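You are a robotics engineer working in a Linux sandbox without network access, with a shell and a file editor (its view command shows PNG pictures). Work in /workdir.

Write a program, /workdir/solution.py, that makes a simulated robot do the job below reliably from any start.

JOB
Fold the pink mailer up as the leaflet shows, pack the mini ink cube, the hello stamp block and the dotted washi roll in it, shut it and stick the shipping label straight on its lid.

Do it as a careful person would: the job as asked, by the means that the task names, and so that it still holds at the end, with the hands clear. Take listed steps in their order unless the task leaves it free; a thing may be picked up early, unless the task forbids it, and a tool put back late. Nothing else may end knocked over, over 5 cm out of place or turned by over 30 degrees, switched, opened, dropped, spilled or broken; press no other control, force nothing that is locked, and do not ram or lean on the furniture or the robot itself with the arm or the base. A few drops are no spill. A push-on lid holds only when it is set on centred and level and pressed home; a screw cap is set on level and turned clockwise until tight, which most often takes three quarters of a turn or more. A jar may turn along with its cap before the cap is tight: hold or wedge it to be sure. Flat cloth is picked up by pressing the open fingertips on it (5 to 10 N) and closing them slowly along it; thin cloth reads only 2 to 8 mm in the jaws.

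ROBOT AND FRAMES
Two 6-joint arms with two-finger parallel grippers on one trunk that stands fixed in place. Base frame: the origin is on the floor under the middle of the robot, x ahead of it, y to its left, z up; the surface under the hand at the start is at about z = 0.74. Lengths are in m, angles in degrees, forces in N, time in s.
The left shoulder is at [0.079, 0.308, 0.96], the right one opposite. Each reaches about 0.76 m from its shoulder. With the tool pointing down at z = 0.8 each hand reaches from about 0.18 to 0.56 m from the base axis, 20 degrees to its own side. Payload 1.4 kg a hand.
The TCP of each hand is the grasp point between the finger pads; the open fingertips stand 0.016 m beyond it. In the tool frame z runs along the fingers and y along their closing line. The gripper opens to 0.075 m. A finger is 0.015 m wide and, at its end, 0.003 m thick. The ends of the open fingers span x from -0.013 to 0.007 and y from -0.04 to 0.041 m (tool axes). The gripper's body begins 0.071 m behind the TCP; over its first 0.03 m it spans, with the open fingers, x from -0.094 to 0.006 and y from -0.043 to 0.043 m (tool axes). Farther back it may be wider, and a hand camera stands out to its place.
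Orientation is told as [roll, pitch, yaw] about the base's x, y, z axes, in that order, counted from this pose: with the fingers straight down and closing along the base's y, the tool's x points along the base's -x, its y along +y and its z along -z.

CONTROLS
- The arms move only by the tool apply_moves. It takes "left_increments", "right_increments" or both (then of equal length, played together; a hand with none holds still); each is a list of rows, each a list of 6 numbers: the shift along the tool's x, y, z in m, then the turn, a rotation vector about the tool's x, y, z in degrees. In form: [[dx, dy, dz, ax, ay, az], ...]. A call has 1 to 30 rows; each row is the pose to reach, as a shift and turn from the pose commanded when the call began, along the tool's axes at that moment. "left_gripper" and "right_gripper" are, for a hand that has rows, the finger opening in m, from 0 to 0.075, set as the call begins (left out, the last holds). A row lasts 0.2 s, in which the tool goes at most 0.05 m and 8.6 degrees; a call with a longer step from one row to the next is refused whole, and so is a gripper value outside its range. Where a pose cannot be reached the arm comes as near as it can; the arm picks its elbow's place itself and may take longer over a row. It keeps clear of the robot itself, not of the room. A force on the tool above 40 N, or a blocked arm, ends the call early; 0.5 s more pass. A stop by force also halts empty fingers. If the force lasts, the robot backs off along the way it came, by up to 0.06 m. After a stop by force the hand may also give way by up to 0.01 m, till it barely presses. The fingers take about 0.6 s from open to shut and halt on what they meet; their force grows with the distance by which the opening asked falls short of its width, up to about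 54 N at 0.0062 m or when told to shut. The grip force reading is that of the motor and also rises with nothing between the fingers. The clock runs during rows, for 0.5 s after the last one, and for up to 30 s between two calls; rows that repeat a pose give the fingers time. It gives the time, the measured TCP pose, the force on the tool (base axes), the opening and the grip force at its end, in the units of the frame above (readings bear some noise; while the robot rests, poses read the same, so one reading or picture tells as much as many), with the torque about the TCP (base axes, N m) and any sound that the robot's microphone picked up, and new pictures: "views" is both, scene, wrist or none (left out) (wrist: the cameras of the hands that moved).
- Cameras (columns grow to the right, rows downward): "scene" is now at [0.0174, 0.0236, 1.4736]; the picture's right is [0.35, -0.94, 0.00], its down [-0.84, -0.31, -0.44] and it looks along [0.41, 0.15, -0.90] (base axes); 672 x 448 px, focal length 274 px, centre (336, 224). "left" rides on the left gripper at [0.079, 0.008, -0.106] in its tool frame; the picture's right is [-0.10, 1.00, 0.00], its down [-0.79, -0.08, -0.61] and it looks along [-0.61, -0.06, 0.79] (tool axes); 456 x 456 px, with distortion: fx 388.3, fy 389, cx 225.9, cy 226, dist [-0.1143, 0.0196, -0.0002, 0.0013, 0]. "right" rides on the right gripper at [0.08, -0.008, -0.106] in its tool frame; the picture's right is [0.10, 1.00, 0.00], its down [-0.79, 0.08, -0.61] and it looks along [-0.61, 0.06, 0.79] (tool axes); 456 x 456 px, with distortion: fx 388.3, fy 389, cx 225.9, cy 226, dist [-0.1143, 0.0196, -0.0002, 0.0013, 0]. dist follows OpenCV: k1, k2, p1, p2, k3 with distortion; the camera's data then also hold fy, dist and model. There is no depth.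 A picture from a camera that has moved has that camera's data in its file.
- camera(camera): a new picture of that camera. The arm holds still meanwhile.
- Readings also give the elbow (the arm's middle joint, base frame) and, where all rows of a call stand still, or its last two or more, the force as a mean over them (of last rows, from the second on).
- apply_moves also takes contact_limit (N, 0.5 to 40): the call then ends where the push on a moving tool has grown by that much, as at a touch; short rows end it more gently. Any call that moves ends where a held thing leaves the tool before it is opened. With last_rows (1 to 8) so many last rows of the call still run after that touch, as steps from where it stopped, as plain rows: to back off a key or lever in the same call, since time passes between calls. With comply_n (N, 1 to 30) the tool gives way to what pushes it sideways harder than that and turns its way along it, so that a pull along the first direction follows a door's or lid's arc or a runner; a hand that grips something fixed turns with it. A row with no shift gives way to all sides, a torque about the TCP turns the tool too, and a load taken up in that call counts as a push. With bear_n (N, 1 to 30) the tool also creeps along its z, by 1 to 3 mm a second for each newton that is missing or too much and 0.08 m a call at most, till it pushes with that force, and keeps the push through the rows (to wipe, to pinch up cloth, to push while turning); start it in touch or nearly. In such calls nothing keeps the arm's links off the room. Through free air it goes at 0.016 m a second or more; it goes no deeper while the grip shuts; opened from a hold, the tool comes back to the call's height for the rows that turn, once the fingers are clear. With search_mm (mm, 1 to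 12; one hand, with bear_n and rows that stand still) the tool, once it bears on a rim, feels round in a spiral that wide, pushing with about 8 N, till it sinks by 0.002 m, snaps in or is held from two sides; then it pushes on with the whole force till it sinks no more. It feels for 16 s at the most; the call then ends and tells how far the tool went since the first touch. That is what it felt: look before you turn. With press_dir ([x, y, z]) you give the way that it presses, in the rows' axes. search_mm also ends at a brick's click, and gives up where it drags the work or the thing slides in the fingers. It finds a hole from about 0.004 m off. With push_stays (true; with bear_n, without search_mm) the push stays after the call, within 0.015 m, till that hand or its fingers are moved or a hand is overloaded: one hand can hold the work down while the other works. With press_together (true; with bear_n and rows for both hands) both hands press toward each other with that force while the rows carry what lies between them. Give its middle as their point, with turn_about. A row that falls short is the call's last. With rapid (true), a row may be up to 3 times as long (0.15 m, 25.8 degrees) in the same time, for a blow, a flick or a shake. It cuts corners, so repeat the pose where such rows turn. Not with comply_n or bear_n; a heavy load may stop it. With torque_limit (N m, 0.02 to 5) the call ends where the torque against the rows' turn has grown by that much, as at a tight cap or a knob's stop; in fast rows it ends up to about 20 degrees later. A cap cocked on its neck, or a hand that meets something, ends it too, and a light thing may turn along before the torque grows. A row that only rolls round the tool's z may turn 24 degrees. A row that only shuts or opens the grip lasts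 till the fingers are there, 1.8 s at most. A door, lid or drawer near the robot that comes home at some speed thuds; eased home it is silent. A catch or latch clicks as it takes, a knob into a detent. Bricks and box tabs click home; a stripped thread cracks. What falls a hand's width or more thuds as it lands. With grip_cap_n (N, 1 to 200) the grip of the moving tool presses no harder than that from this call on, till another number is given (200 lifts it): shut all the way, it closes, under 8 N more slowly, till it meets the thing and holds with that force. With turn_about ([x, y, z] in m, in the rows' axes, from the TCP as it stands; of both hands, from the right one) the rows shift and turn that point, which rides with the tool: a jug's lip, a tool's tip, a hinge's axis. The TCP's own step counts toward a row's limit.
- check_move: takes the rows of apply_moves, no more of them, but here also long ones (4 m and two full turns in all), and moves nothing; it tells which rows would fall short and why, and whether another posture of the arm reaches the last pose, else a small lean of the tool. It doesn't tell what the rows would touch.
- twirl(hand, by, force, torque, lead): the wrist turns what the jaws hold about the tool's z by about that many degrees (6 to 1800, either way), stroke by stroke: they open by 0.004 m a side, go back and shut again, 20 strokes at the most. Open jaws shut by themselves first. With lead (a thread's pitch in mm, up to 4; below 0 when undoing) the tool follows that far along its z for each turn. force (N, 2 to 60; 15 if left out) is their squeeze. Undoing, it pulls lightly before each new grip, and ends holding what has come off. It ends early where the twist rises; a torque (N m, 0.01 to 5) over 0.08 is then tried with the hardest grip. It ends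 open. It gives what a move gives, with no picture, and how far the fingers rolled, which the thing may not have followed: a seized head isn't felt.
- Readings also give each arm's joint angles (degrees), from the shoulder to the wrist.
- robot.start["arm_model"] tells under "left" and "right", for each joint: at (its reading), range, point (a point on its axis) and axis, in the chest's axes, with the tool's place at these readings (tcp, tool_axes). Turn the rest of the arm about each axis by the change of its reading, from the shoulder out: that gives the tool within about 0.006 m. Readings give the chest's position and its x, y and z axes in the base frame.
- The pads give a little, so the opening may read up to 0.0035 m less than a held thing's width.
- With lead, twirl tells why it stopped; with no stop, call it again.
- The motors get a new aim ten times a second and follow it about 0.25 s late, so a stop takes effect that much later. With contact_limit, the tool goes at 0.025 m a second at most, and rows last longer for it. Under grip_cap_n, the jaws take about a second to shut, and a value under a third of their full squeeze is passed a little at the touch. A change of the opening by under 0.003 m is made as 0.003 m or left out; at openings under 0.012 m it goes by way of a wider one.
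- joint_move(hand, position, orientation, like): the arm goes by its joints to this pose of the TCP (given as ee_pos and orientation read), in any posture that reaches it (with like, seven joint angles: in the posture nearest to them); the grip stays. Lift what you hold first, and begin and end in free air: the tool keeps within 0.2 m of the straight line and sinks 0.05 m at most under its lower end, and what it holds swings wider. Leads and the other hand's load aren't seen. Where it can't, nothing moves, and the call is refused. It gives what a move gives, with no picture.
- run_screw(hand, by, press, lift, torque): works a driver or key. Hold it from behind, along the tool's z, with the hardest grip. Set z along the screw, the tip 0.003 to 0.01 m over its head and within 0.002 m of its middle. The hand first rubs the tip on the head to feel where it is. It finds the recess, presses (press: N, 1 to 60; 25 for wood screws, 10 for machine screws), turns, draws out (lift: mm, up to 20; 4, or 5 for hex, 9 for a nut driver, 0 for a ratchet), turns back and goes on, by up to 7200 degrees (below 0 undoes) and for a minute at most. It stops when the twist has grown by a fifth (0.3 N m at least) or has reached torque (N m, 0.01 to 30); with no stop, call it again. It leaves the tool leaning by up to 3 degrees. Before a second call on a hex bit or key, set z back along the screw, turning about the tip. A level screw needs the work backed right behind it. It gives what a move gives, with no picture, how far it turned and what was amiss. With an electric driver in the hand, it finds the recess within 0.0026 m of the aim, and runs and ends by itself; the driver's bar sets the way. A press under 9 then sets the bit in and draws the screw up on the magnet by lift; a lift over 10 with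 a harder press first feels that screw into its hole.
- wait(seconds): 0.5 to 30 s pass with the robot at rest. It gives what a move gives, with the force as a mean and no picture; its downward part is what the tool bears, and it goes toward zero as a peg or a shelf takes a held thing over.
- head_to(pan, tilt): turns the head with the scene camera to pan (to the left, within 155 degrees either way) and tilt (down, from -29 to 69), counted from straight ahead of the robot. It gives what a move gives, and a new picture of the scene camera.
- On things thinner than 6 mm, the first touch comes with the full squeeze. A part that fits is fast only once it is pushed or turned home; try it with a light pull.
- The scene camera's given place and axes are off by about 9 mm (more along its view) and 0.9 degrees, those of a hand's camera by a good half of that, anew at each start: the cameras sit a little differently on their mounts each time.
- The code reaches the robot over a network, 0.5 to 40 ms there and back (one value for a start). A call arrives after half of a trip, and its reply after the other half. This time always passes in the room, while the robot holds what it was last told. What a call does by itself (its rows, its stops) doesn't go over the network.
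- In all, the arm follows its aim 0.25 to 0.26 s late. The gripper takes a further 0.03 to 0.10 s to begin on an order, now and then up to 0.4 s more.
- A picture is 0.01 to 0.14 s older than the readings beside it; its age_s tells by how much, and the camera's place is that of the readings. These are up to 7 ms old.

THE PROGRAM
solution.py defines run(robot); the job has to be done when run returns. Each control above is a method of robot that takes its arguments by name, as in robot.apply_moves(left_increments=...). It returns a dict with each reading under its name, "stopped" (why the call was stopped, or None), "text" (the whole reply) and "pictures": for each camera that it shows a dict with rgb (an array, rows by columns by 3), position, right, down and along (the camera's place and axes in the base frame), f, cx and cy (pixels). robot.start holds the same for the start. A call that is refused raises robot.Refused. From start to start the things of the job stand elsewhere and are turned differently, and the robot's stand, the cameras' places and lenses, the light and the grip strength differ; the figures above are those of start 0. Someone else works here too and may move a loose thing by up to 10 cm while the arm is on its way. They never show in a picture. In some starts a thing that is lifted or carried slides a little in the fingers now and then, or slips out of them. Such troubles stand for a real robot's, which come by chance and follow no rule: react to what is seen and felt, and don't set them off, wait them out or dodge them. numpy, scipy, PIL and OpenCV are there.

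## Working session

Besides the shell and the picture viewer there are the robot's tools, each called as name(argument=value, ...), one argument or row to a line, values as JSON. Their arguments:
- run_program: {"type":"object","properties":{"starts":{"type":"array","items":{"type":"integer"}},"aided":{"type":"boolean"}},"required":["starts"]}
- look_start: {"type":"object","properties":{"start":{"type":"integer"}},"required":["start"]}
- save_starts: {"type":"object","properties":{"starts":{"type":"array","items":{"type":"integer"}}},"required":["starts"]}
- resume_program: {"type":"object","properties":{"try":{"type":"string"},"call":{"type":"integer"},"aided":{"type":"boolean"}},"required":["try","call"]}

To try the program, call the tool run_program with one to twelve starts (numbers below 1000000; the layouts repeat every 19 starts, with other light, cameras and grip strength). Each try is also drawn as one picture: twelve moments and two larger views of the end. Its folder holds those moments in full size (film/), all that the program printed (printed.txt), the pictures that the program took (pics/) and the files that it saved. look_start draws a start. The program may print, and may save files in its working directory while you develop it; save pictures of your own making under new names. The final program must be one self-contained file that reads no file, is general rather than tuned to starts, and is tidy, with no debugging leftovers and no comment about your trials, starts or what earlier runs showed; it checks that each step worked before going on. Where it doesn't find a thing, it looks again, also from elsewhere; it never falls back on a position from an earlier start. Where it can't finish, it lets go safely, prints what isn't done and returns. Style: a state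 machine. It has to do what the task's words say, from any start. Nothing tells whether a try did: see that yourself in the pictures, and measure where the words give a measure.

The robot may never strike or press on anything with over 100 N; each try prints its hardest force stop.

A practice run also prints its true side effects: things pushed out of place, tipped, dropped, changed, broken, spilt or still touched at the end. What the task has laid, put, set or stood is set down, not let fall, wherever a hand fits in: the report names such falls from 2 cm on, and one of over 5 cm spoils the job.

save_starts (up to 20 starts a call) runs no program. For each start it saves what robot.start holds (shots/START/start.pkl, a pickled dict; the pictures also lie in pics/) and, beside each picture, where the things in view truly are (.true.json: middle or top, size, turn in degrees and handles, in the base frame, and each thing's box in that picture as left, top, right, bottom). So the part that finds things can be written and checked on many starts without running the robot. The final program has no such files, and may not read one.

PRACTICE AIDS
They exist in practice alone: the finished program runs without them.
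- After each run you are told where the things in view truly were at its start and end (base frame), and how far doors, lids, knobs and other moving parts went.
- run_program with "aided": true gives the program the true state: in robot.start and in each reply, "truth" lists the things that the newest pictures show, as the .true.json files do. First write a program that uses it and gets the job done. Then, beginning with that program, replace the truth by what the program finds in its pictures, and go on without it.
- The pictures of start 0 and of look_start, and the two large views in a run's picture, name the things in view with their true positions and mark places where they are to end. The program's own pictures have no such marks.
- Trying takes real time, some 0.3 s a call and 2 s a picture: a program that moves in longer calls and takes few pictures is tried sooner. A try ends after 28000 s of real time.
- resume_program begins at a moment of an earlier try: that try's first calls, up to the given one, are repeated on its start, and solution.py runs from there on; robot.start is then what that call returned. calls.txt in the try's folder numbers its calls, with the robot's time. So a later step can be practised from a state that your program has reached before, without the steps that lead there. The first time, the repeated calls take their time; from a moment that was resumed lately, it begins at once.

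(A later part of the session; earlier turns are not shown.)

```bash
cd /workdir && sed -n 1,250p src/60_job.py
```

```text
# ---------------------------------------------------------------------------------------------
# Sliding the blank to where both hands can work on it

BLANK_MIDDLE = frame((38, 0, 0))
FINGER_SPOTS = np.array([(-28, 204, 0), (-28, -204, 0), (-76, 135, 0), (214, 76, 0)])  # where fingers touch the mat
WRIST_SPOTS = np.array([(250, 225, 130), (250, -225, 130), (285, 225, 130)])  # how far out the wrists swing
CAMERA_SPOTS = lattice([-170], (-140, 140), [0])  # how near the robot the hands' cameras come


def work_place(room, angles, slack=18):
    """Where the mailer should lie with such folds. That is where it lies now, unless it does worse there by slack.
    The last of the fingers' and of the wrists' spots belong to raising the lid."""
    hand, raised = leading_hand(room), angles.get("back", 0) > 10
    fingers, wrists = (spots[:-1 if raised else None] * (1, SIDE[hand], 1) for spots in (FINGER_SPOTS, WRIST_SPOTS))
    bulk = np.vstack([card_points(folded(np.eye(4), angles), ["flap"])[::3], wrists])
    to_mat, (_, mat_y, mat_yaw) = inverse(room.mat), plan_of(room.mat)

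    def worth(plans):
        x, y, yaw = plans.T
        ahead, aside, up = place(to_mat, spread_out(bulk, plans)).T
        middle = place(inverse(room.label.pose), spread_out(BLANK_MIDDLE[None, :3, 3], plans))[:, 0]
        nearest = spread_out(CAMERA_SPOTS, plans)[..., 0].min(axis=1)
        lacks = {"leaflet": np.minimum(ahead - LEAFLET_SLOPE * up - LEAFLET_FOOT, 250 - np.abs(aside)).max(axis=0) + 14,
                 "mat": (np.abs(place(to_mat, spread_out(fingers, plans))[..., :2]) - MAT).max(axis=(1, 2)) + 10,
                 "feeder": 250 - norm(middle - np.clip(middle, *np.transpose(FEEDER))),
                 "base": np.maximum((178 - nearest) / 2, 2 * raised * (174 - nearest)),
                 "reach": norm(spread_out(fingers, plans)[:, -1] - SHOULDER[hand]) - 595,
                 "walls": np.abs(place(to_mat, plans * (1, 1, 0))[:, 1]) + 380 - BOOTH_WALLS}
        return -(4 * np.maximum(list(lacks.values()), 0).sum(axis=0) + 2 * np.abs(wrap(yaw - mat_yaw / 5))
                 + 0.6 * np.abs(x - 355) + 0.2 * np.abs(y - mat_y - 10) + 0.5 * np.maximum(np.abs(y) - 70, 0))

    now = plan_of(room.tracker.box)
    best = best_plan(worth, vec(350, 0, mat_yaw / 5), 160, 4, 0, 1)
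    return lying(*(now if np.diff(worth(np.array([now, best])))[0] < slack else best))


def leading_hand(room):
    """The hand that begins the folding: the left one, unless the mat lies far to the right."""
    return "left" if room.mat[1, 3] > -110 else "right"


def in_slot(slot, camera_side, tilt, y=76.7, z=0.8, cant=6):
    """One tip of the open fingers in a slot of the floor, the other a little above the card."""
    finger = 30 * slot * (1 if camera_side else -1)
    return stance((0, slot * y, z + 6 * sin(tilt)), camera_side, (tilt, camera_side + 180), (cant, 90 * slot),
                  at=(0, finger, 0))


def feel_into_slot(room, hand, hook):
    """Slides a fingertip over the slot until it drops in, and returns the push that keeps it there.
    It goes towards the shoulder: the other way, friction wedges the soft arm into the card."""
    body, tracker = room.body, room.tracker
    outward = unit((tracker.box @ (hook(80) - hook(70)))[:3, 3])
    way = np.sign(outward @ (SHOULDER[hand] - (tracker.box @ hook())[:3, 3]))
    first, last, middle = 76 + way * vec(-5, 12, 3)
    for _ in range(2):
        room.travel(hand, tracker.box @ hook(first, 25), 60)
        room.look([hand])
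        if apart(body.goal(hand), tracker.box @ hook(first, 25))[0] < 8:
            break
    body.move(hand, tracker.box @ hook(first, 6), speed=40)
    body.settle(hand)
    body.move(hand, tracker.box @ hook(first, 2), push=-1.5 * EZ)
    down = (np.clip(0.7 * (body.pose(hand)[2, 3] - body.goal(hand)[2, 3]), -1, 3) - 2.2) * EZ
    body.move(hand, tracker.box @ hook(last, 1), speed=10, push=0.7 * way * outward + down + 0.7 * EZ)
    body.move(hand, *(tracker.box @ shifted(hook(middle), x * EX) for x in (6, -6, 0)), speed=20, push=down)
    return down


def drag(room, goal):
    """Takes the blank along by a slot, as far towards the goal as one hand can."""
    body, tracker = room.body, room.tracker
    stops = [tracker.box @ BLANK_MIDDLE, goal @ BLANK_MIDDLE]
    if apart(*stops)[1] > 25:
        stops[1:1] = [frame(stops[1][:3, 3] + (-12, 8, 0), stop[:3, :3]) for stop in stops]
    path = [stop @ inverse(BLANK_MIDDLE) for stop in stops[:1] + in_steps({"blank": stops}, 25, 12)["blank"]]
    reached, hand, hook = 1, None, None
    for name in sorted(HANDS, key=lambda name: -SIDE[name] * goal[1, 3]):
        points = room.obstacles(name)
        points = points[points[:, 2] > 6]
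        for tilt, camera_side, slot in itertools.product((0, 9, 18), (180, 0), (SIDE[name], -SIDE[name])):
            pose = in_slot(slot, camera_side, tilt, z=8)
            count = len(list(itertools.takewhile(lambda stop: room.allows(name, [stop @ pose], 60, points, 8), path)))
            if count > reached:
                reached, hand, hook = count, name, functools.partial(in_slot, slot, camera_side, tilt)
    require(hand, "no hand can take the mailer along")
    down = feel_into_slot(room, hand, hook)
    aim = end = path[reached - 1]
    body.move(hand, *(stop @ hook() for stop in path[:reached]), speed=45, push=down)
    for _ in range(4):
        tracker.put_box(*plan_of(end), 20, 15)
        room.look([hand])
        lost = apart(body.pose(hand), tracker.box @ hook())[0] > 18
        if lost or norm(vec(*apart(end, tracker.box)) / (4, 1.5)) < 1:
            break
        aim = blend(tracker.box, end, 0.9) @ inverse(tracker.box) @ aim
        body.move(hand, aim @ hook(), speed=25, push=down)
    eased = lying(*plan_of(body.pose(hand) @ inverse(hook())))
    body.move(hand, *(eased @ hook(77.5, z, cant) for z, cant in ((1, 6), (3, 0), (14, -10), (36, -10))), speed=40)


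# ---------------------------------------------------------------------------------------------
# Carrying the things to pack

GRIP_ON_ITEMS = 14.0
LEANS = (10, -12, 35, -28)


def gap_for(item):
    return 2 * item.half[1] + 18


def is_packed(item, box):
    return (np.abs(place(inverse(box), item.pose[:3, 3])[:2]) < (42, 66)).all()


def in_the_way(item, spot, box):
    """Whether an item at a spot lies where the card or the hands pass low during the folding."""
    local = np.abs(place(inverse(box), spot)[:2] - [(-20, 0), (100, 0)])
    return norm(np.maximum(local - [(70, 240), (215, 212)], 0)).min() < item.radius


def grasps(room, hand, item, pose, leans, points):
    """The grasps, as (side, lean), with which a hand can take or leave an item that has a pose."""
    sides = sorted(range(0, 360, item.symmetry), key=lambda side: abs(wrap(plan_of(pose)[2] + side)))
    for lean, side in itertools.product(leans, sides):
        grasp = pose @ item.grasp(side, lean)
        if all(room.allows(hand, [shifted(grasp, up * EZ)], gap, points, 8) for up, gap in ((4, gap_for(item)), (36, OPEN))):
            yield side, lean


def can_carry(room, hand, item, stops, points):
    return room.allows(hand, in_steps({hand: stops}, 40, 20)[hand], 2 * item.half[1], points, 5)


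def hand_beside(box, spot):
    return "left" if place(inverse(box), spot)[1] > 0 else "right"


def way_into_box(box, hand, item):
    """The hand's poses that bring a held item from beside the mailer to just above its place in it."""
    x, y, _ = item.berth[:3, 3]
    stops = [(max(x - 6, -8), 175 * SIDE[hand], 28), (x - 6, 125 * SIDE[hand], 70), (x - 6, y, 70), (x - 2, y, 26), (x, y, 23),
             (x, y, CARD + 4)]
    return [box @ frame(stop) @ item.grasp(0, item.lean) for stop in stops]


def packing_grasp(room, hand, item, pose, box, points):
    """A grasp with which an item that has this pose can go straight into the mailer, or None."""
    for grasp in grasps(room, hand, item, pose, [item.lean], points):
        if can_carry(room, hand, item, [shifted(pose @ item.grasp(*grasp), 28 * EZ), way_into_box(box, hand, item)[0]], points):
            return grasp
    return None


def parking(room, item, box, for_folding):
    """A hand, a grasp and a free pose to which they can bring an item, best one fit to pack it from."""
    others = [thing for thing in room.items if thing is not item]
    card = card_points(room.tracker.panels())
    spots = [spot for spot in place(room.mat, lattice(range(-170, 171, 20), range(-372, 373, 12), [0]))
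             if not (for_folding and in_the_way(item, spot + 8 * unit(box[:3, 3] - spot), box))
             and norm(card - spot).min() > item.radius + 15
             and all(norm(spot - thing.pose[:3, 3]) > item.radius + thing.radius + 22 for thing in others)]
    spots.sort(key=lambda spot: norm(spot - item.pose[:3, 3]) + 2 * max(0, 400 - spot[0]))
    points = {hand: room.obstacles(hand, item) for hand in HANDS}
    picks = {hand: list(grasps(room, hand, item, item.pose, LEANS, points[hand])) for hand in HANDS}
    yaws = (0, -45, 45, 90)[:1 + item.symmetry // 60]
    for (packable, twist), spot, yaw in itertools.product(((True, 120), (False, 175)), spots[:120:3], yaws):
        pose, hand = lying(*spot[:2], yaw), hand_beside(box, spot)
        if not picks[hand] or packable and not packing_grasp(room, hand, item, pose, box, points[hand]):
            continue
        for (side, lean), pick in itertools.product(grasps(room, hand, item, pose, LEANS, points[hand]), picks[hand]):
            stops = [shifted(stop, 25 * EZ) for stop in (item.pose @ item.grasp(*pick), pose @ item.grasp(side, lean))]
            if pick[1] == lean and apart(*stops)[1] < twist and can_carry(room, hand, item, stops, points[hand]):
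                return hand, pick, pose @ lying(0, 0, side - pick[0])
    raise Trouble(f"there is no way to put the {item.name} aside")


def pick(room, hand, item, grasp):
    """Takes hold of an item, after looking once more where it is. Returns by how much the hand is off the grasp."""
    body = room.body
    planned = item.pose @ item.grasp(*grasp)
    room.travel(hand, shifted(planned, 36 * EZ), OPEN)
    require(room.sees(item, body.view(hand)), f"the {item.name} is not where it was")
    pose = min((item.pose @ item.grasp(side, grasp[1]) for side in range(0, 360, item.symmetry)),
               key=lambda pose: apart(pose, planned)[1])
    if item.symmetry < 90:
        pose[:3, :3] = planned[:3, :3]
    require((np.array(apart(pose, planned)) < (14, 12)).all(), f"the {item.name} has been moved")
    body.move(hand, shifted(pose, 22 * EZ), gap=gap_for(item))
    body.move(hand, pose, speed=40)
    body.settle(hand)
    body.grip(hand, 0, grip_cap_n=GRIP_ON_ITEMS)
    room.load, miss = (hand, item, pose), place(inverse(pose), body.pose(hand)[:3, 3])
    carry(room, shifted(pose, 8 * EZ))
    return frame(miss * (1, 0, 1))


def carry(room, *poses, speed=70.0):
    hand, item, _ = room.load
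    for pose in poses:
        room.body.move(hand, pose, speed=speed)
        require(is_held(room), f"the {item.name} is not in the fingers")


def is_held(room):
    hand, item, _ = room.load
    return abs(room.body.gap(hand) - 2 * item.half[1]) < 6


def put_down(room, rise):
    """Lowers the held item the last 4 mm, until it stands, and leaves it."""
    (hand, item, _), body = room.load, room.body
    body.settle(hand)
    pose = shifted(body.goal(hand), -4 * EZ)
    body.move(hand, pose, speed=20, push=-1.5 * EZ)
    body.move(hand, pose)
    body.grip(hand, 2 * item.half[1] + 7)
    room.load = None
    body.move(hand, shifted(pose, 22 * EZ), speed=40)
    body.move(hand, shifted(pose, rise))
    body.arms[hand].in_step = False


def put_back(room):
    """Returns the item to where it was taken, if it is still in the fingers."""
    hand, _, home = room.load
    if is_held(room):
        here = room.body.pose(hand)
        height = max(here[2, 3], 85 if apart(here, home)[0] > 60 else 0, home[2, 3] + 4)
        carry(room, *(shifted(pose, (height - pose[2, 3]) * EZ) for pose in (here, home)), shifted(home, 4 * EZ))
        put_down(room, 40 * EZ)
    else:
        room.load = None
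        room.body.grip(hand, min(room.body.gap(hand) + 10, OPEN))
        room.body.move(hand, shifted(room.body.goal(hand), 40 * EZ))


def put_aside(room, item, box, for_folding):
    hand, grasp, pose = parking(room, item, box, for_folding)
    pick(room, hand, item, grasp)
    start, end = room.body.goal(hand), pose @ item.grasp(*grasp)
    line = np.linspace(item.pose[:3, 3], pose[:3, 3], 20)
    crowded = any(norm(line - thing.pose[:3, 3]).min() < 85 for thing in room.items if thing is not item)
    rise = 25 if crowded else 9
    carry(room, shifted(start, (rise - 8) * EZ), shifted(end, rise * EZ), shifted(end, 4 * EZ))
    put_down(room, 40 * EZ)
    item.pose = pose
    room.body.grip(hand, OPEN)
    require(room.sees(item, room.body.view(hand)), f"the {item.name} is not where it was put")
```

```bash
cd /workdir && sed -n 250,700p src/60_job.py
```

```text
    require(room.sees(item, room.body.view(hand)), f"the {item.name} is not where it was put")


# ---------------------------------------------------------------------------------------------
# The label. It is pinched by the end that overhangs its feeder and then stands out flat from the fingers.

LABEL_FREE = 58.0
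LABEL_PLACE = vec(0, -20, 56)  # its middle on the shut lid


def label_grip(point, camera_side, heading, pitch=50, gap=0):
    """Fingers pointing ahead and down, one above the other, the camera to the left (1) or right (-1)."""
    z, x = vec(*polar(heading), 0), camera_side * vec(*polar(heading + 90), 0)
    return frame(point, turn(pitch * EY) @ np.array([x, cross(z, x), z]).T) @ frame((0, -camera_side * gap / 2, 0))


def laying(style, slope, up=0, back=0, gap=0):
    """The hand's pose when the label's far end is on the lid and the rest slopes up to the fingers."""
    way = vec(*(LABEL_FREE * (1 - cos(slope)) - back) * polar(style[1]), LABEL_FREE * sin(slope) + up)
    return label_grip(LABEL_PLACE - 20 * EX + way, *style, gap=gap)


def at_feeder(label, style, ahead, up):
    return label.pose @ label_grip(vec(*ahead * polar(style[1]), label.height + up) - 21 * EX, *style)


def labelling_hand(room):
    return "left" if room.label.pose[1, 3] > room.tracker.box[1, 3] else "right"


def label_style(room, box):
    """A camera side and a heading with which the label can be both taken and laid, or None."""
    hand = labelling_hand(room)
    far_across = SIDE[hand] * box[1, 3] < -60  # the wrist then has to keep away from the other shoulder
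    for heading, side in itertools.product((0, -10, 10, -20) if far_across else (10, 0, 20, 30, -10, -20), (1, -1)):
        style = side * SIDE[hand], heading * side * SIDE[hand]
        poses = [at_feeder(room.label, style, -19, 20), at_feeder(room.label, style, -11, 4),
                 box @ laying(style, 53, 25), box @ laying(style, 10, 4, 20)]
        if room.allows(hand, poses, 10, room.fixed, 6):
            return style
    return None


# ---------------------------------------------------------------------------------------------
# The state machine. Each state does one step, checks it and names the next state.

BEARINGS = (  # of a hand's camera: its side of the hand, the hand's lean, which way it leans, the camera's distance
    (180, -15, 180, 260), (100, 0, 0, 225), (60, 25, 130, 215), (150, 25, 110, 225),
    (200, 30, 90, 215), (235, 5, 90, 205), (170, -5, 180, 195), (90, 22, 90, 235))


class Job:
    TRIES, VISITS = 4, 16  # how often a state may fail in a row, and how often it may be entered
    PARTS = {"pack": "folding the mailer up", "wing": "packing it", "take_label": "shutting it",
             "done": "sticking the label on"}  # each is complete once that state is reached

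    def __init__(self, robot):
        self.robot, self.tracker = robot, Tracker()
        self.body = Body(robot, self.tracker)
        self.room = Room(self.body)
        self.hands = {name: Hand(name, self.room) for name in HANDS}
        self.worker, self.helper = self.hands.values()
        self.state, self.failures, self.history = "survey", 0, []
        self.style = None

    @property
    def mishaps(self):
        return Trouble, ValueError, self.robot.Refused

    def swap_roles(self):
        self.worker, self.helper = self.helper, self.worker

    def angle(self, crease):
        return self.tracker.angles[crease]

    def measure(self, **bent):
        """Looks at the creases just worked; those that exist twice are meant on the worker's side."""
        names = [name.replace("_", " ") for name in bent]
        self.room.look(bent={name if name in CREASES else f"{self.worker.name} {name}": angle
                             for name, angle in zip(names, bent.values())})

    def park(self):
        for hand in self.hands.values():
            hand.park()

    # -- getting ready

    def survey(self):
        room, tracker = self.room, self.tracker
        self.body.note(self.robot.head_to(pan=(0, -25, 25)[self.failures % 3], tilt=64))
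        room.find_mat()
        self.body.swing(room.parked)
        view = room.find_mat()
        tracker.find_box(view, plan_of(room.mat), 240, 180)
        tracker.loosen(30, 3)
        tracker.update([view])
        require(tracker.agreement() > 0.6, "the mailer is not in sight")
        for thing in (room.label, *room.items):
            if not room.sees(thing, view):
                room.search(thing)
            room.furnish()
        return "calibrate"

    def calibrate(self):
        """Learns the arms' and the cameras' errors by looking at the blank's corners from many sides."""
        room, tracker = self.room, self.tracker
        corners = [(x, s * y, 0) for x, y in ((-100, 85), (-54, 120), (54, 120), (104, 90), (200, 72)) for s in (1, -1)]
        self.park()
        for hand in HANDS:
            handy = vec(330, tracker.box[1, 3] + 100 * SIDE[hand], 0)
            targets = sorted(place(tracker.box, corners), key=lambda corner: norm(corner - handy))
            sights = (room.vantage(hand, place(tracker.box, (x, 0, 0)), *bearing) for x in (20, 75) for bearing in BEARINGS[::-1])
            views = list(itertools.islice(filter(None, sights), 2))
            for count, (*bearing, distance) in enumerate(BEARINGS, self.failures):
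                sights = (room.vantage(hand, target, *bearing, distance + farther)
                          for farther in (0, 50) for target in [targets[count % 3]] + targets)
                views += itertools.islice(filter(None, sights), 1)
            require(len(views) >= 6, f"the {hand} camera cannot get near the mailer")
            tips = find_fingertips(views)
            require(tips is not None, f"the {hand} camera does not show its fingertips")
            tracker.fit_fingertips(views[0], tips)
            tracker.update(views, (60, 40, 25, 12, 7, 4, 3))
            require(tracker.agreement() > 0.63, f"the {hand} camera's pictures do not agree")
            room.park(hand)
        room.look([])
        view = room.find_mat()
        for thing in (room.label, *room.items):
            room.sees(thing, view)
        room.furnish()
        return "make_room"

    def make_room(self):
        room = self.room
        box = work_place(room, {})
        for item in sorted(room.items, key=lambda item: -norm(item.pose[:3, 3] - box[:3, 3])):
            if in_the_way(item, item.pose[:3, 3], box):
                room.search(item)
                put_aside(room, item, box, for_folding=True)
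                return "make_room"
        if self.worker.name != leading_hand(room):
            self.swap_roles()
        return "square_up"

    def square_up(self):
        for attempt in range(4):
            goal = work_place(self.room, self.tracker.angles, 18 + 6 * attempt + 24 * self.failures)
            if max(apart(goal, self.tracker.box)) < 1:
                return "raise_lid" if self.angle("back") < 22 else "stand_ear"
            self.park()
            drag(self.room, goal)
            self.park()
            self.room.look([])
        raise Trouble("the mailer does not come to lie square")

    # -- folding the tray

    def raise_lid(self):
        hold_floor(self.helper)
        if self.angle("back") < 10:
            pry_lid(self.worker, (5.5, 6.5, 5, 7.5)[self.failures])
            self.measure(back=17)
        swing_lid(self.worker, 78)
        self.measure(back=33)
        require(self.angle("back") >= 22, "the back wall does not stay up")
        return "square_up"

    def stand_ear(self):
        hold_floor(self.helper)
        if self.worker.angle("front ear") < 12:
            pry_front_ear(self.worker, (4.5, 6, 5, 7)[self.failures])
            self.measure(front_ear=30)
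            require(self.worker.angle("front ear") >= 12, "the front ear did not come off the mat")
        else:
            self.worker.approach(at_flat_ear(30, 62))
        stand_front_ear(self.worker)
        self.measure(front_ear=88)
        require(self.worker.angle("front ear") > 68, "the front ear does not stand")
        return "lift_front"

    def lift_front(self):
        hold_floor(self.helper)
        lift_front_wall(self.worker)
        self.measure(front=38)
        require(self.angle("front") > 24, "the front wall does not stay up")
        return "stand_back"

    def stand_back(self):
        self.worker.stand_by()
        hold_side_flap(self.helper)
        harder = self.failures if self.angle("back") > 60 else 0
        bend_back_wall_over(self.worker, 149 + harder, 9 + harder)
        self.measure(back=88)
        require(self.angle("back") > 80 - self.failures, "the back wall does not stand")
        return "first_back_ear"

    def first_back_ear(self):
        hold_side_flap(self.helper)
        tuck_back_ear(self.worker, 157)
        self.measure(back=75, back_ear=92)
        require(self.worker.angle("back ear") >= TUCKED, "a back ear does not stay in")
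        if self.angle("back") < 85:
            swing_lid(self.worker, 97)
            self.measure(back=88)
        return "stand_front"

    def stand_front(self):
        hold_side_wall(self.worker)
        raise_front_wall(self.helper)
        self.tracker.expect("front", 89, 1.5)
        return "side_wall"

    def side_wall(self):
        hand = self.worker
        hold_front_wall(self.helper)
        if hand.angle("top") < 12:
            curl_side_flap(hand, (5, 6, 4.5, 7)[self.failures])
            self.measure(top=28)
            require(hand.angle("top") >= 12, "the side flap did not come off the mat")
        raise_side_wall(hand)
        hand.expect(SPRUNG_SIDE)
        roll_side_wall(hand)
        click_side_wall(hand)
        if self.body.clicked:
            hand.expect(LOCKED_SIDE)
        self.measure(outer=hand.angle("outer"))
        require(hand.angle("outer") > 80, "the side wall did not lock")
        self.tracker.lock({f"{hand.name} {crease}": angle for crease, angle in LOCKED_SIDE.items()})
        self.tracker.lock({"front": 89.5, "back": 89.5})
        if not self.body.clicked:
            press_side_wall(hand)
        return "pack" if self.helper.angle("outer") > 80 else "change_sides"

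    def change_sides(self):
        self.helper.stand_by()
        self.swap_roles()
        return "other_ears"

    def other_ears(self):
        hold_front_wall(self.helper)
        if self.worker.angle("back ear") < TUCKED:
            tuck_back_ear(self.worker, 147 + 3 * self.failures)
            self.measure(back_ear=92)
        if self.worker.angle("front ear") < TUCKED:
            tuck_front_ear(self.worker, 154 + 3 * self.failures)
            self.measure(front_ear=92)
        require(min(self.worker.angle("back ear"), self.worker.angle("front ear")) >= TUCKED, "an ear does not stay in")
        return "side_wall"

    # -- packing

    def pack(self):
        room = self.room
        self.park()
        view = room.look([])[0]
        for item in room.items:
            if not room.sees(item, view) and not is_packed(item, self.tracker.box):
                room.search(item)
        loose = [item for item in room.items if not is_packed(item, self.tracker.box)]
        if not loose:
            return "wing"
        item, box = loose[0], self.tracker.box
        hand = hand_beside(box, item.pose[:3, 3])
        grasp = packing_grasp(room, hand, item, item.pose, box, room.obstacles(hand, item))
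        if not grasp:
            put_aside(room, item, box, for_folding=False)
            return "pack"
        off_grasp = pick(room, hand, item, grasp)
        carry(room, shifted(self.body.goal(hand), 20 * EZ), *way_into_box(box, hand, item)[:2])
        room.look([hand])
        carry(room, *(pose @ off_grasp for pose in way_into_box(self.tracker.box, hand, item)[2:]), speed=50)
        put_down(room, self.tracker.box[:3, :3] @ (-8, 0, 75))
        item.pose = self.tracker.box @ item.berth
        return "pack"

    # -- shutting

    def wing(self):
        self.worker.stand_by()
        hold_front_wall(self.helper)
        fold_wing(self.worker)
        self.measure(wing=91)
        require(self.worker.angle("wing") > 78, "a wing does not stay folded")
        if self.helper.angle("wing") > 70:
            return "tuck_flap"
        self.swap_roles()
        return "wing"

    def tuck_flap(self):
        hold_front_wall(self.helper)
        fold_tuck_flap(self.worker)
        self.measure(flap=45)
        require(self.angle("flap") > 30, "the tuck flap does not stay folded")
        return "make_elbow_room"

    def make_elbow_room(self):
        """Slides the mailer, while its front wall can still be held, to where the label can be laid on it."""
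        away = vec(8, *vec(-4, -3) * SIDE[labelling_hand(self.room)])
        places = [lying(*plan_of(self.tracker.box) + steps * away) for steps in range(-1, 10)]
        fit = list(itertools.islice((box for box in places if label_style(self.room, box)), 3))
        if fit and fit[0] is not places[0]:
            self.worker.park()
            hold_front_wall(self.helper)
            slide_tray(self.helper, fit[-1])
            require(apart(self.tracker.box, fit[-1])[0] < 15, "the mailer did not come along")
        return "shut"

    def look_at_lid(self):
        self.worker.stand_by()
        self.tracker.expect("flap", 89, 1)
        self.measure(lid=91)
        if self.angle("lid") < FLAP_INSIDE:
            self.tracker.expect("flap", 50, 3)

    def shut(self):
        hand = self.worker
        if self.failures:
            self.look_at_lid()
        hold_wall_top(self.helper)
        if self.angle("lid") > FLAP_INSIDE:
            hand.approach(on_lid(55), 52)
        else:
            if self.angle("lid") > 33:
                open_lid(hand)
                self.measure(lid=20)
            steer_lid(hand, (1, 2, 2.6, 1.6)[self.failures])
        press_lid(hand)
        self.look_at_lid()
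        require(self.angle("lid") > 86, "the lid does not stay shut")
        self.tracker.lock({"back": 91, "lid": 91, "flap": 89, "left wing": 90, "right wing": 90})
        return "take_label"

    # -- labelling

    def take_label(self):
        room, body, label, name = self.room, self.body, self.room.label, labelling_hand(self.room)
        self.worker, self.helper = self.hands[name], self.hands[OTHER[name]]
        self.worker.let_go()
        self.helper.stand_by()
        self.style = label_style(room, self.tracker.box)
        require(self.style, "the label is out of reach")
        pose = functools.partial(at_feeder, label, self.style)
        room.travel(name, pose(-37, 62), 30)
        require(room.sees(label, body.view(name)), "the label is not on its feeder")
        body.move(name, pose(-19, 20), pose(-11, 0))
        body.settle(name)
        body.move(name, pose(2, -1), pose(2, 6), speed=20)
        body.move(name, pose(0, 3), gap=16)
        body.move(name, pose(-2, 2), gap=0, grip_cap_n=15)
        body.grip(name, 0)
        body.move(name, pose(1, 15), pose(11, 35), pose(16, 55), pose(11, 80), speed=30)
        body.swing({name: self.tracker.box @ laying(self.style, 53, 50)}, speed=80)
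        require(not room.sees(label, body.view("scene")), "the label has stayed on its feeder")
        return "lay_label"

    def lay_label(self):
        body, name, style = self.body, self.worker.name, self.style
        for up in (16, 5):
            self.room.look()
            body.move(name, self.tracker.box @ laying(style, 53, up), speed=40)
            body.settle(name)
        body.move(name, *(self.tracker.box @ laying(style, slope) for slope in (48, 35, 20, 10)), speed=30)
        return "leave_label"

    def leave_label(self):
        """The label sticks to the lower finger, so it is held down while that is drawn away."""
        body, name, style, box = self.body, self.worker.name, self.style, self.tracker.box
        away = box @ laying(style, 10, 0, 52, 10)
        if apart(body.pose(name), away)[0] > 20:
            hold_label(self.helper)
            if body.gap(name) < 5:
                body.move(name, box @ laying(style, 10, gap=10), gap=10)
            body.move(name, box @ laying(style, 10, -2, 22, 10), away, speed=20)
        require(apart(body.pose(name), away)[0] < 20, "the label does not come off the finger")
        body.arms[name].in_step = False
        return "press_label"

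    def press_label(self):
        hand = self.worker

        def pose(x, y, up):
            return stance((LABEL_PLACE + (x, y, up)) * (1, SIDE[hand.name], 1), 180, (18, 90))

        self.helper.stand_by()
        hand.approach(pose(31, 0, 25))
        for x, y in itertools.product(np.linspace(32, -32, 6), (0, 17, -17)):
            hand.stroke([pose(x, y, up) for up in (8, 0, 0, 0, 0, 11)], np.outer((0, -1, -7, -7, 0, 0), EZ))
        hand.by(0, 0, 40)
        return "finish"

    def finish(self):
        self.park()
        view, wanted = self.room.look([])[0], self.tracker.box @ frame(LABEL_PLACE)
        pink = redness(view.colours(0.8))

        def contrast(plans):
            inner, outer = (place(wanted, spread_out(self.room.label.outline(grow, -2), plans)) for grow in (-2.5, 2.5))
            return np.tanh(20 * (view.read(pink, outer) - view.read(pink, inner))).mean(axis=1)

        plan = best_plan(contrast, np.zeros(3), 24, 1.5, 15, 1)
        require(contrast(plan[None])[0] > 0.4, "the label is not on the lid")
        require(norm(plan[:2]) < 14 and abs(plan[2]) < 7, "the label is not straight in its place")
        return "done"

    def done(self):
        print("The mailer is folded, packed, shut and labelled.")

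    # -- when a step fails

    def recover(self):
        """Frees the hands. A front wall that nothing else holds up yet is kept for the next try."""
        if self.room.load:
            put_back(self.room)
        if self.state not in ("lay_label", "leave_label"):
            self.worker.back_off()
        if self.state == "side_wall" and self.helper.holds == "pinch":
            pinch_wall(self.helper)
        else:
            self.helper.back_off()

    def give_up(self):
        for action in (self.recover, self.worker.back_off, self.helper.back_off, self.park):
            with contextlib.suppress(*self.mishaps):
                action()
        print("Not done:", ", ".join(part for state, part in self.PARTS.items() if state not in self.history))

    def step(self):
        self.history.append(self.state)
        try:
            require(self.history.count(self.state) <= self.VISITS, "this is getting nowhere")
            if self.failures:
                self.recover()
            self.state, self.failures = getattr(self, self.state)(), 0
        except self.mishaps as trouble:
            print(f"{self.state}: {trouble}")
            self.failures += 1
            if self.failures == self.TRIES:
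                self.state, self.failures = "give_up", 0


def run(robot):
    job = Job(robot)
    while job.state:
        job.step()
```

```bash
cd /workdir && cat src/50_motion.py
```

```text
# ---------------------------------------------------------------------------------------------
# Moving the arms

JOINT_DRAG = vec(0.28, 0.68, 0.54, 0.36, 0.48, 0.38)  # degrees by which friction holds a joint back
JOINT_GIVE = np.degrees(1 / vec(80, 80, 80, 10, 10, 10))  # degrees per N m
ROW_TIME = 0.2


def in_steps(paths, shift, twist):
    """Splits the legs of equally long paths alike, so that no step is longer than given."""
    steps = {hand: [] for hand in paths}
    for leg in range(len(next(iter(paths.values()))) - 1):
        spans = np.array([apart(poses[leg], poses[leg + 1]) for poses in paths.values()])
        count = max(1, int(np.ceil((spans / (shift, twist)).max() - 0.05)))
        for hand, poses in paths.items():
            steps[hand] += [blend(poses[leg], poses[leg + 1], (k + 1) / count) for k in range(count)]
    return steps


def shortfall(reply):
    for length, angle in re.findall(r"short by ([\d.]+) m and ([\d.]+) degrees", reply["text"]):
        if float(length) > 0.008 or float(angle) > 6:
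            return "out of reach"
    return None


def tip_levers(hand, q):
    chain = Chain(hand, q)
    return chain.levers(chain.pose[:3, 3]) / 1000


def give_for(hand, q, push):
    """How far the joints are told to go beyond q for the sake of a push."""
    return tip_levers(hand, q) @ push * (JOINT_GIVE + JOINT_FLEX)


class Arm:
    """What one arm has been told."""

    def __init__(self, hand, reply):
        self.hand = hand
        self.goal = read_joints(reply, hand)
        self.command = read_pose(reply, hand)
        self.heading = np.zeros(6)
        self.trim = np.zeros(6)
        self.push = np.zeros(3)
        self.in_step = False

    def give(self):
        return give_for(self.hand, self.goal, self.push)


class Body:
    """Moves the fingertips along true paths, allowing for the arms' errors, friction and give."""

    def __init__(self, robot, tracker):
        self.robot, self.tracker, self.reply = robot, tracker, robot.start
        self.arms = {hand: Arm(hand, self.reply) for hand in HANDS}
        self.clicked = False

    # -- readings

    def note(self, reply):
        self.reply = reply
        self.clicked |= "click" in str(reply.get("heard"))

    def chain(self, hand, q):
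        return true_chain(hand, q, self.tracker.errors(hand), self.arms[hand].heading[0])

    def torques(self, hand):
        arm = self.arms[hand]
        return (arm.goal + arm.give() - read_joints(self.reply, hand)) / JOINT_GIVE

    def force(self, hand):
        """What the fingertips exert, told from how far the soft joints are held back."""
        levers = tip_levers(hand, self.arms[hand].goal)
        return np.linalg.solve(levers.T * JOINT_GIVE @ levers, levers.T * JOINT_GIVE @ self.torques(hand))

    def joints(self, hand):
        return read_joints(self.reply, hand) - JOINT_FLEX * self.torques(hand)

    def pose(self, hand):
        """Where the hand is."""
        return self.chain(hand, self.joints(hand)).pose

    def goal(self, hand):
        """Where the hand was last sent."""
        return true_chain(hand, self.arms[hand].goal, self.tracker.errors(hand)).pose

    def gap(self, hand):
        return 1000 * self.reply[hand + "_finger_gap"]

    def view(self, name):
        picture = self.robot.camera(camera=name)["pictures"][name]
        view = View(name, picture, {hand: self.joints(hand) for hand in HANDS},
                    {hand: self.arms[hand].heading[0] for hand in HANDS}, {hand: self.gap(hand) for hand in HANDS})
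        self.tracker.aim(view)
        return view

    def joints_for(self, hand, pose):
        """The joint readings at which the hand truly has a pose, and their room to the limits.
        Where the wrist would be just past a limit, it stays inside and the hand leans a little instead."""
        asked, errors = pose, self.tracker.errors(hand)
        for _ in range(3):
            q, room = solve_arm(hand, asked)
            asked = Chain(hand, q).pose @ inverse(true_chain(hand, q, errors).pose) @ pose
        q, room = solve_arm(hand, asked)
        wrist = np.clip(q[3:], *(JOINT_RANGE[3:] + (3, -3)).T)
        if not 0 < np.abs(wrist - q[3:]).max() < 24:
            return q, room
        q[3:] = wrist
        for _ in range(5):
            chain = true_chain(hand, q, errors)
            levers = np.radians(chain.levers(chain.pose[:3, 3])[:3])
            q[:3] += levers @ np.linalg.solve(levers.T @ levers + 0.1 * np.eye(3), (pose - chain.pose)[:3, 3])
        return solve_arm(hand, Chain(hand, q).pose)

    # -- commands

    def command_for(self, hand, q, push):
        """The pose to ask for, so that the joints come to q and the fingertips exert push."""
        arm = self.arms[hand]
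        heading = np.clip(arm.heading + (q - arm.goal) / 0.06, -1, 1)
        arm.trim *= (1 - np.abs(heading - arm.heading) / 2) * np.exp(-np.abs(q - arm.goal) / 3)
        arm.goal, arm.heading, arm.push = q, heading, push
        lead = JOINT_DRAG * heading + arm.trim + arm.give()
        lead[0] += JOINT_PLAY[0] * heading[0]
        return Chain(hand, q + lead).pose

    def send(self, commands, grips=None, **options):
        """Plays lists of commanded poses, one a row. Card that slides in the fingers only interrupts them, and so does
        one jolt to a hand that holds the mailer down, as from card that snaps into place."""
        to_tcp = frame(-TIP_BEYOND_TCP * EZ)
        holding = [hand for hand, arm in self.arms.items() if hand not in commands and norm(arm.push) > 10]
        excuses = 6 * ["left the tool"] + [f"({hand} hand): the force" for hand in holding]
        while len(next(iter(commands.values()))):
            commands = in_steps({hand: [self.arms[hand].command] + poses for hand, poses in commands.items()}, 46, 8)
            arguments = dict(options)
            for hand, poses in commands.items():
                back = inverse(self.arms[hand].command @ to_tcp)
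                steps = [back @ pose @ to_tcp for pose in poses[:30]]
                arguments[hand + "_increments"] = [[*(step[:3, 3] / 1000).tolist(), *rotvec_of(step[:3, :3]).tolist()]
                                                   for step in steps]
                if hand in (grips or {}):
                    arguments[hand + "_gripper"] = float(np.clip(grips[hand], 0, OPEN)) / 1000
            try:
                self.note(self.robot.apply_moves(**arguments))
                problem = self.reply["stopped"] or shortfall(self.reply)
            except self.robot.Refused as refusal:
                problem = str(refusal)
            excuse = problem and next((words for words in excuses if words in problem), None)
            if excuse:
                excuses.remove(excuse)
                done = int(re.search(r"row (\d+)", problem + " row 1").group(1)) - 1
                for hand, arm in self.arms.items():
                    commands.setdefault(hand, [arm.command] * len(poses))
                    arm.command = read_pose(self.reply, hand)
            elif problem:
                for hand in HANDS if self.reply["stopped"] else commands:
                    self.arms[hand] = Arm(hand, self.reply)
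                raise Trouble(f"a move was cut short ({problem})")
            else:
                done = 30
                for hand, poses in commands.items():
                    self.arms[hand].command = poses[:30][-1]
            commands = {hand: poses[done:] for hand, poses in commands.items()}

    def play(self, joint_paths, pushes=None, grips=None, **options):
        """Plays joint paths together; a hand's push changes evenly to its new value."""
        count = max(len(path) for path in joint_paths.values())
        commands = {}
        for hand, path in joint_paths.items():
            path = list(path) + [path[-1]] * (count - len(path))
            push = np.asarray((pushes or {}).get(hand, np.zeros(3)), float)
            if push.ndim == 1:
                old = self.arms[hand].push
                push = [old + (push - old) * min(1.0, (k + 1) / min(count, 2)) for k in range(count)]
            commands[hand] = [self.command_for(hand, q, push[min(k, len(push) - 1)]) for k, q in enumerate(path)]
        self.send(commands, grips, **options)

    def follow(self, paths, speed=60.0, pushes=None, grips=None, **options):
        """Leads the hands straight through their lists of poses, in step with each other."""
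        legs = max(len(path) for path in paths.values())
        stops = {hand: [self.goal(hand)] + list(path) + [path[-1]] * (legs - len(path)) for hand, path in paths.items()}
        joint_paths = {hand: [] for hand in paths}
        for hand, poses in in_steps(stops, speed * ROW_TIME, min(6.0, speed / 8)).items():
            for pose in poses:
                q, room = self.joints_for(hand, pose)
                if room < 1:
                    raise Trouble(f"the {hand} hand cannot reach {pose[:3, 3].round()}")
                joint_paths[hand].append(q)
        self.play(joint_paths, pushes, grips, **options)

    def move(self, hand, *poses, speed=60.0, push=(0, 0, 0), gap=None, **options):
        self.follow({hand: poses}, speed, {hand: push}, None if gap is None else {hand: gap}, **options)

    def grip(self, hand, gap, **options):
        """Sets the fingers' opening and waits for them."""
        self.send({hand: [self.arms[hand].command] * 2}, {hand: gap}, **options)

    def settle(self, *hands, within=0.7, tries=3):
        """Trims the command until the free hands are where they were sent."""
        for _ in range(tries):
            astray = [hand for hand in hands if apart(self.pose(hand), self.goal(hand))[0] > within]
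            for hand in astray:
                arm = self.arms[hand]
                miss = arm.goal - read_joints(self.reply, hand)
                miss[0] += JOINT_PLAY[0] * arm.heading[0]
                turned_back = (miss * arm.heading < 0) & (np.abs(miss) > 0.08)
                arm.trim = np.where(turned_back, 0, arm.trim + miss)
                arm.heading = np.where(turned_back, np.sign(miss), arm.heading)
            if astray:
                self.play({hand: [self.arms[hand].goal] for hand in astray})

    def get_in_step(self, hand):
        """Makes the commanded pose known again by naming it outright. Needs free air."""
        pose = read_pose(self.reply, hand)
        position = (place(pose, -TIP_BEYOND_TCP * EZ) + MAT_HEIGHT * EZ) / 1000
        try:
            self.note(self.robot.joint_move(hand=hand, position=position.tolist(), like=self.reply[hand + "_joint angles"],
                                            orientation=list(self.reply[hand + "_orientation"])))
        except self.robot.Refused:
            return
        self.arms[hand] = Arm(hand, self.reply)
        self.arms[hand].command, self.arms[hand].in_step = pose, True

    def swing(self, targets, grips=None, speed=130.0):
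        """Takes free hands to poses by turning their joints evenly."""
        ends, count = {}, 1
        for hand, pose in targets.items():
            if not self.arms[hand].in_step:
                self.get_in_step(hand)
            ends[hand], room = self.joints_for(hand, pose)
            if room < 1:
                raise Trouble(f"the {hand} hand cannot reach {pose[:3, 3].round()}")
            poses = [Chain(hand, q).pose for q in np.linspace(self.arms[hand].goal, ends[hand], 9)]
            spans = np.array([apart(a, b) for a, b in zip(poses, poses[1:])])
            count = max(count, int(np.ceil(8 * (spans / (speed * ROW_TIME, 6.5)).max())))
        shares = np.r_[np.arange(1, count), count - 0.4, count - 0.1, count] / count
        self.play({hand: self.arms[hand].goal + np.outer(shares, q - self.arms[hand].goal) for hand, q in ends.items()},
                  grips=grips)
```

```bash
cd /workdir && W=210 dev/lg 105.181 657 692 | head -50
```

```text
[657] look s box [361.8 -93.1  -8.3] T365,-94,-9 agr 0.95 324 front=90(89) back=90 lid=-1 lo=90(89) lt=81(80) li=98 lfe=90 lbe=90 lw=1(0) ro=90(90) rt=81(80) ri=98(100) rfe=90(89) rbe=90 rw=2(0)
[657] find purple s [387.7 -94.  -44.9] (array([391., -95.,  11.]), -144.0, 0)
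[657] find purple s [386.3 -93.6 -60.2] (array([391., -95.,  11.]), -144.0, 0)
[657] find teal s [348.1 -66.9  -9.9] (array([351., -68.,  12.]), 171.0, 0)
[657] find teal s [346.9 -66.5  -9.9] (array([351., -68.,  12.]), 171.0, 0)
[657] find tan s [ 341.9 -128.5   -7.7] (array([ 344., -129.,   12.]), -9.0, 0)
[657] find tan s [ 340.7 -128.1   -7.4] (array([ 344., -129.,   12.]), -9.0, 0)
== 657 wing left f0 t=896.3
[658] travel l[-1 225 125] e[-1.2 -0.1 -0.1] F[0 0 0] g74.8/0 W4/1 back:89 lo:90
[659] travel r[-52 -41 221] e[-0.9 -0.6 0.7] F[0 0 -0] g35.6/0 W4/3 front:87 back:90 ro:89
[660] travel r[-54 -42 82] e[-2.3 -1.1 -2.4] F[0 -1 2] g35.6/0 W4/3 front:89 back:89 lo:89 ro:90
[662] look rs box [361.2 -93.1  -8.4] T365,-94,-9 agr 0.97 6/263 front=90(89) back=90(89) lid=-1(1) flap=-0(1) lo=90(89) lt=81(80) li=98 lfe=90(89) lbe=90 lw=1 ro=90(90) rt=81(80) ri=98(100) rfe=90 rbe=90 rw=2(
[663] hold_front_wall r[-54 -42 34] e[-2 -1.4 -2.9] F[-0 -2 3] g35.6/0 W5/2 
[667] pinch r[-51 -40 36] e[0.7 0.8 -0.9] F[-0 -2 2] g2.8/32 W4/3 front:90 ri:99 :T365,-94,-9 z1 t0 teal:352,-68,12,171 tan:345,-129,13,-9 purple:392,-95,12,-144
[668] pinch_wall r[-51 -40 36] e[0.7 0.1 -0.9] F[-0 -1 -12] g2.8/33 W5/13 lo:90 :T365,-94,-9 tan:345,-130,12,-9 purple:391,-96,11,-144
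[669] travel l[59 135 122] e[-9.2 -7.5 10.1] F[2 1 -2] g0.0/40 W2/11 
[671] look ls box [361.6 -93.4  -8.1] T365,-94,-9 agr 0.95 86/231 front=90(90) back=90(89) lid=-1(1) lo=90(90) lt=81(80) li=98 lfe=90 lbe=90 ro=90(90) rt=81(80) ri=98(99) rfe=90 rbe=90(89) rw=1(0)
[672] bend_far l[74 102 101] e[1.1 -0.9 0 ] F[-0 1 0] g0.0/40 W9/12 
[673] bend_far l[36 108 99] e[-3.8 -1.1 -0.8] F[-2 -0 0] g0.0/40 W10/15 front:91 lbe:90 lw:18 rbe:90 :T364,-94,-9 z2 t1 teal:351,-68,13,171 t1 tan:345,-130,13,-9 t1 purple:391,-95,13,-144 t1
[674] bend_far l[11 100 90] e[-6.8 2.1 -7.1] F[-0 -2 1] g0.0/40 W8/15 lw:41
[675] bend_far l[11 99 91] e[-6.9 1.6 -6.5] F[0 -2 2] g0.0/40 W4/15 lw:42 purple:391,-96,13,-144 t1
[676] bend_far l[12 99 91] e[-5.7 1.3 -6.3] F[1 -2 3] g0.0/40 W5/14 lw:43 :T364,-94,-9 z1 t1
[677] bend_far l[12 75 93] e[-2 1.9 -8.4] F[1 -1 3] g0.0/39 W6/15 front:90 lfe:90 lbe:89 lw:79 :T365,-95,-9 z1 t1 teal:353,-69,13,171 t1 tan:345,-130,13,-10 t1 purple:392,-97,13,-145 t1
[678] bend_far l[13 73 96] e[-1 -0.2 -6.1] F[0 -0 4] g0.0/40 W5/14 lw:82 teal:352,-69,12,171 t1
[679] bend_far l[18 56 96] e[-3.2 1.8 -7.1] F[1 -0 3] g0.0/40 W6/11 back:86 lid:-9 lw:107 :T365,-95,-9 z1 t0 teal:352,-69,12,171 tan:345,-131,13,-10 purple:392,-97,12,-145
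[680] bend_far l[19 55 98] e[-1.5 0.6 -5.1] F[1 -0 4] g0.0/40 W6/13 back:87 lid:-11 lw:108 :T365,-96,-9 z1 t0
[681] bend_far l[49 31 124] e[12.9 -8.4 20.6] F[1 0 -0] g0.0/40 W6/13 back:89 lo:89 lw:55 rbe:89 :T365,-96,-9 tan:345,-131,12,-10 purple:392,-97,11,-145
[682] bend_far l[45 37 112] e[8.2 -3 8.5] F[-1 1 1] g0.0/40 W1/13 
[683] bend_far l[38 43 102] e[1.9 3.1 -1.4] F[-0 0 -0] g0.0/40 W2/13 
[685] bend_far l[48 142 112] e[-6.1 -7 0.9] F[1 2 0] g0.0/40 W7/13 lw:28 tan:345,-131,12,-9
[688] look lrs box [362.  -95.5  -9. ] T365,-96,-9 agr 0.83 92/14/226 front=90(90) back=90(89) lid=-2 flap=-1 lo=90(89) lt=81(80) li=98 lfe=90 lbe=90(89) lw=22~2(28) ro=90(90) rt=81(80) ri=98(99) rfe=90 rbe=90(
!! wing: a wing does not stay folded
== 688 wing left f1 t=947.3
[689] back_off l[42 144 109] e[-2.5 -0.4 -3 ] F[1 1 1] g0.0/40 W2/14 lo:90
[690] back_off l[24 155 134] e[-26.8 -27.8 -7.2] F[5 9 5] g0.0/39 W9/14 lid:-1 lo:89
[691] let_go r[-52 -38 36] e[0.1 0.5 -1.2] F[-0 -2 2] g2.8/32 W10/1 :T365,-96,-9 z1 t0 tan:345,-131,13,-9 purple:392,-97,12,-145
[692] let_go r[-52 -38 36] e[0.1 0.5 -1.3] F[-0 -2 3] g29.7/0 W9/2 :T365,-96,-9 tan:345,-131,12,-9 purple:392,-97,11,-145
```

```bash
cd /workdir && cat dev/mv.py dev/at.py | head -120; ls
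```

```text
"""mv.py RUN FROM TO [x,y,z] : a tool point's place per move"""
import sys,glob,pickle
from lib import *
def moves(d):
    f=open(d+'/moves.pkl','rb')
    while True:
        try: yield pickle.load(f)
        except EOFError: return
def rundir(r): r=str(r); return glob.glob('/workdir/runs/%03d_%s'%(int(r.split('.')[0]),'start'+r.split('.')[1] if '.' in r else '*'))[0]
def tracker_at(d,n):
    fs=sorted(glob.glob(d+'/u*.pkl')); fs=[f for f in fs if int(f[-8:-4])<=n] or fs[:1]
    return unplain(pickle.load(open(fs[-1],'rb'))['post'])
if __name__=='__main__':
    d=rundir(sys.argv[1]); at=vec(*map(float,sys.argv[4].split(','))) if len(sys.argv)>4 else vec(0,0,0)
    for n,w,h,a,q,wf in moves(d):
        if int(sys.argv[2])<=n<=int(sys.argv[3]):
            a=unplain(a); tr=tracker_at(d,n); B=inverse(tr.box); tq=(a.goal+a.give()-q)/JOINT_GIVE
            P=true_chain(h,q-JOINT_FLEX*tq,tr.errors(h),a.heading[0]).pose; Gp=true_chain(h,a.goal,tr.errors(h)).pose
            print(n,w,h,place(B@P,at),place(B@Gp,at),'dq',(q-a.goal).round(2),'hd',a.heading,wf)
"""job_at(RUN,CALL): an offline Job restored from a checkpoint"""
import lib; from lib import *; from mv import *
_p=lib._print; import dry; lib._print=_p
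def job_at(run,n):
    d=rundir(run); _,ck=pickle.load(open(d+f'/c{n:04d}.pkl','rb')); F=dry.Fake()
    for m in moves(d):
        if m[0]<=n: F.q[m[2]]=m[4]
    F.start=dry.reply_for(F.q,F.g); job=Job(F); load_job(job,ck); return job
dev
old
pics
runs
shots
solution.py
src
start0
tmp
```

```bash
cd /workdir && dev/py dev/build.py lib >/dev/null; dev/py - <<'E'
import sys; sys.path.insert(0,'dev')
from mv import *
np.set_printoptions(precision=1,suppress=True,linewidth=200)
for n,w,h,a,q,wf in moves(rundir('105.181')):
    if 658<=n<=691 and h=='left':
        a=unplain(a)
        c=Chain(h,q)
        print(n,w,'goal',a.goal,'dq',q-a.goal-a.give(),'hd',a.heading.round(), 'W',wf)
print(JOINT_RANGE.T)
E
ls runs/105_start181/film | head -20
```

```text
658 travel/travel goal [ 23.   23.1  96.3  55.3  69.3 -73.2] dq [ 0.2  0.1 -0.1  0.3  0.   0.3] hd [ 1.  1. -1. -1. -1. -1.] W [-3.0, 2.1, -0.3]
669 travel/travel goal [15.5 59.9 53.7 67.4 36.6 -2.2] dq [ 1.  -1.2  0.   2.   0.2 -0.2] hd [-1.  1. -1.  1. -1.  1.] W [0.1, -1.8, 1.5]
672 fold_wing/bend_far goal [19.8 61.6 52.7 60.5 36.5  5.3] dq [ 0.2 -0.4  0.7 -1.1 -0.   0.3] hd [ 1.  1. -1. -1.  1.  1.] W [-8.7, 1.7, -0.2]
673 fold_wing/bend_far goal [19.6 51.8 72.6 49.7 35.2  5.5] dq [-0.4 -0.1 -0.1 -2.1  0.7 -0.1] hd [ 1. -1.  1. -1. -1.  1.] W [10.2, -0.6, -0.8]
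674 fold_wing/bend_far goal [20.9 43.  91.5 29.3 33.5 12.3] dq [-0.8  0.7  0.3  0.   1.4 -0.7] hd [ 1. -1.  1. -1.  1.  1.] W [7.1, 2.2, -2.0]
675 fold_wing/bend_far goal [20.9 43.  91.5 29.3 33.5 12.3] dq [-0.7  0.8  0.5  0.8  2.  -0.8] hd [ 1. -1.  1. -1.  1.  1.] W [2.2, 2.0, -2.5]
676 fold_wing/bend_far goal [20.9 43.  91.5 29.3 33.5 12.3] dq [-0.6  1.   0.8  1.1  2.4 -0.8] hd [ 1. -1.  1. -1.  1.  1.] W [3.0, 2.6, -2.6]
677 fold_wing/bend_far goal [ 27.5  26.7 121.7 -16.5  50.2  28. ] dq [-0.3  1.3  0.8  3.   1.1 -0.3] hd [ 1. -1.  1. -1.  1.  1.] W [4.2, 0.5, -3.8]
678 fold_wing/bend_far goal [ 27.5  26.7 121.7 -16.5  50.2  28. ] dq [-0.   1.4  0.9  3.5  1.7 -0.4] hd [ 1. -1.  1. -1.  1.  1.] W [0.9, 2.2, -4.6]
679 fold_wing/bend_far goal [ 41.5  20.4 130.8 -29.7  84.6  26.9] dq [ 0.4  1.   1.2  3.9  1.1 -0. ] hd [ 1. -1. -1. -1.  1. -1.] W [2.2, -1.0, -5.0]
680 fold_wing/bend_far goal [ 41.5  20.4 130.8 -29.7  84.6  26.9] dq [ 0.4  1.2  1.4  4.6  1.  -0.3] hd [ 1. -1. -1. -1.  1. -1.] W [-3.7, 3.6, -2.9]
681 fold_wing/bend_far goal [ 52.6  25.1 120.6 -20.6 113.3  23.1] dq [ 0.3  0.   0.3 -0.4  0.1  0.1] hd [ 1.  1. -1.  1.  1. -1.] W [-2.5, 5.5, 0.4]
682 fold_wing/bend_far goal [ 52.6  25.1 120.6 -20.6 113.3  23.1] dq [ 0.4  0.2 -0.4 -0.7  0.2  0.1] hd [ 1.  1. -1.  1.  1. -1.] W [0.2, 0.7, -1.0]
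683 fold_wing/bend_far goal [ 52.6  25.1 120.6 -20.6 113.3  23.1] dq [ 0.3  0.  -0.9  0.4  0.5  0.1] hd [ 1.  1. -1.  1.  1. -1.] W [-0.8, 2.0, 0.4]
685 fold_wing/bend_far goal [14.9 55.4 62.3 63.7 36.4 -2.6] dq [ 0.8 -0.7  1.1 -0.4 -0.1 -0.2] hd [-1.  1. -1.  1.  1. -1.] W [-6.5, -1.4, -0.4]
689 recover/back_off goal [15.9 54.7 63.5 63.3 36.3 -2.8] dq [ 0.2 -0.1  0.9 -0.6 -0.1 -0.1] hd [ 1. -1.  1. -1. -1. -1.] W [1.8, 0.0, 0.0]
690 recover/back_off goal [ 11.4  55.9  54.6  76.9  36.7 -10.1] dq [ 3.8  1.   1.2  2.5 -0.1 -0.3] hd [-1.  1. -1.  1.  1. -1.] W [-8.5, -3.6, -0.8]
[[-148.  -88.    2.  -88.    2. -118.]
 [ 173.  118.  175.   88.  178.  118.]]
00_0s.png
01_116s.png
02_298s.png
03_383s.png
04_509s.png
05_621s.png
06_756s.png
07_896s.png
08_972s.png
09_1021s.png
10_1071s.png
11_1108s.png
```

```bash
cd /workdir && ls runs/105_start181 | grep -v '^[cu][0-9]' | head; ls runs/105_start181/pics | awk -F_ '$1>=660 && $1<=700' | head -20; dev/py dev/mont.py 2 1 runs/105_start181/film/08_972s.png runs/105_start181/film/09_1021s.png runs/105_start181/film/10_1071s.png runs/105_start181/film/07_896s.png
```

```text
calls.txt
f0006white.pkl
f0007white.pkl
f0010white.pkl
f0012purple.pkl
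f0012tan.pkl
f0012teal.pkl
f0012white.pkl
f0056purple.pkl
f0056tan.pkl
669_right.json
669_right.png
670_scene.json
670_scene.png
687_scene.json
687_scene.png
691_right.json
691_right.png
692_scene.json
692_scene.png
700_left.json
700_left.png
(800, 1280, 3)
```

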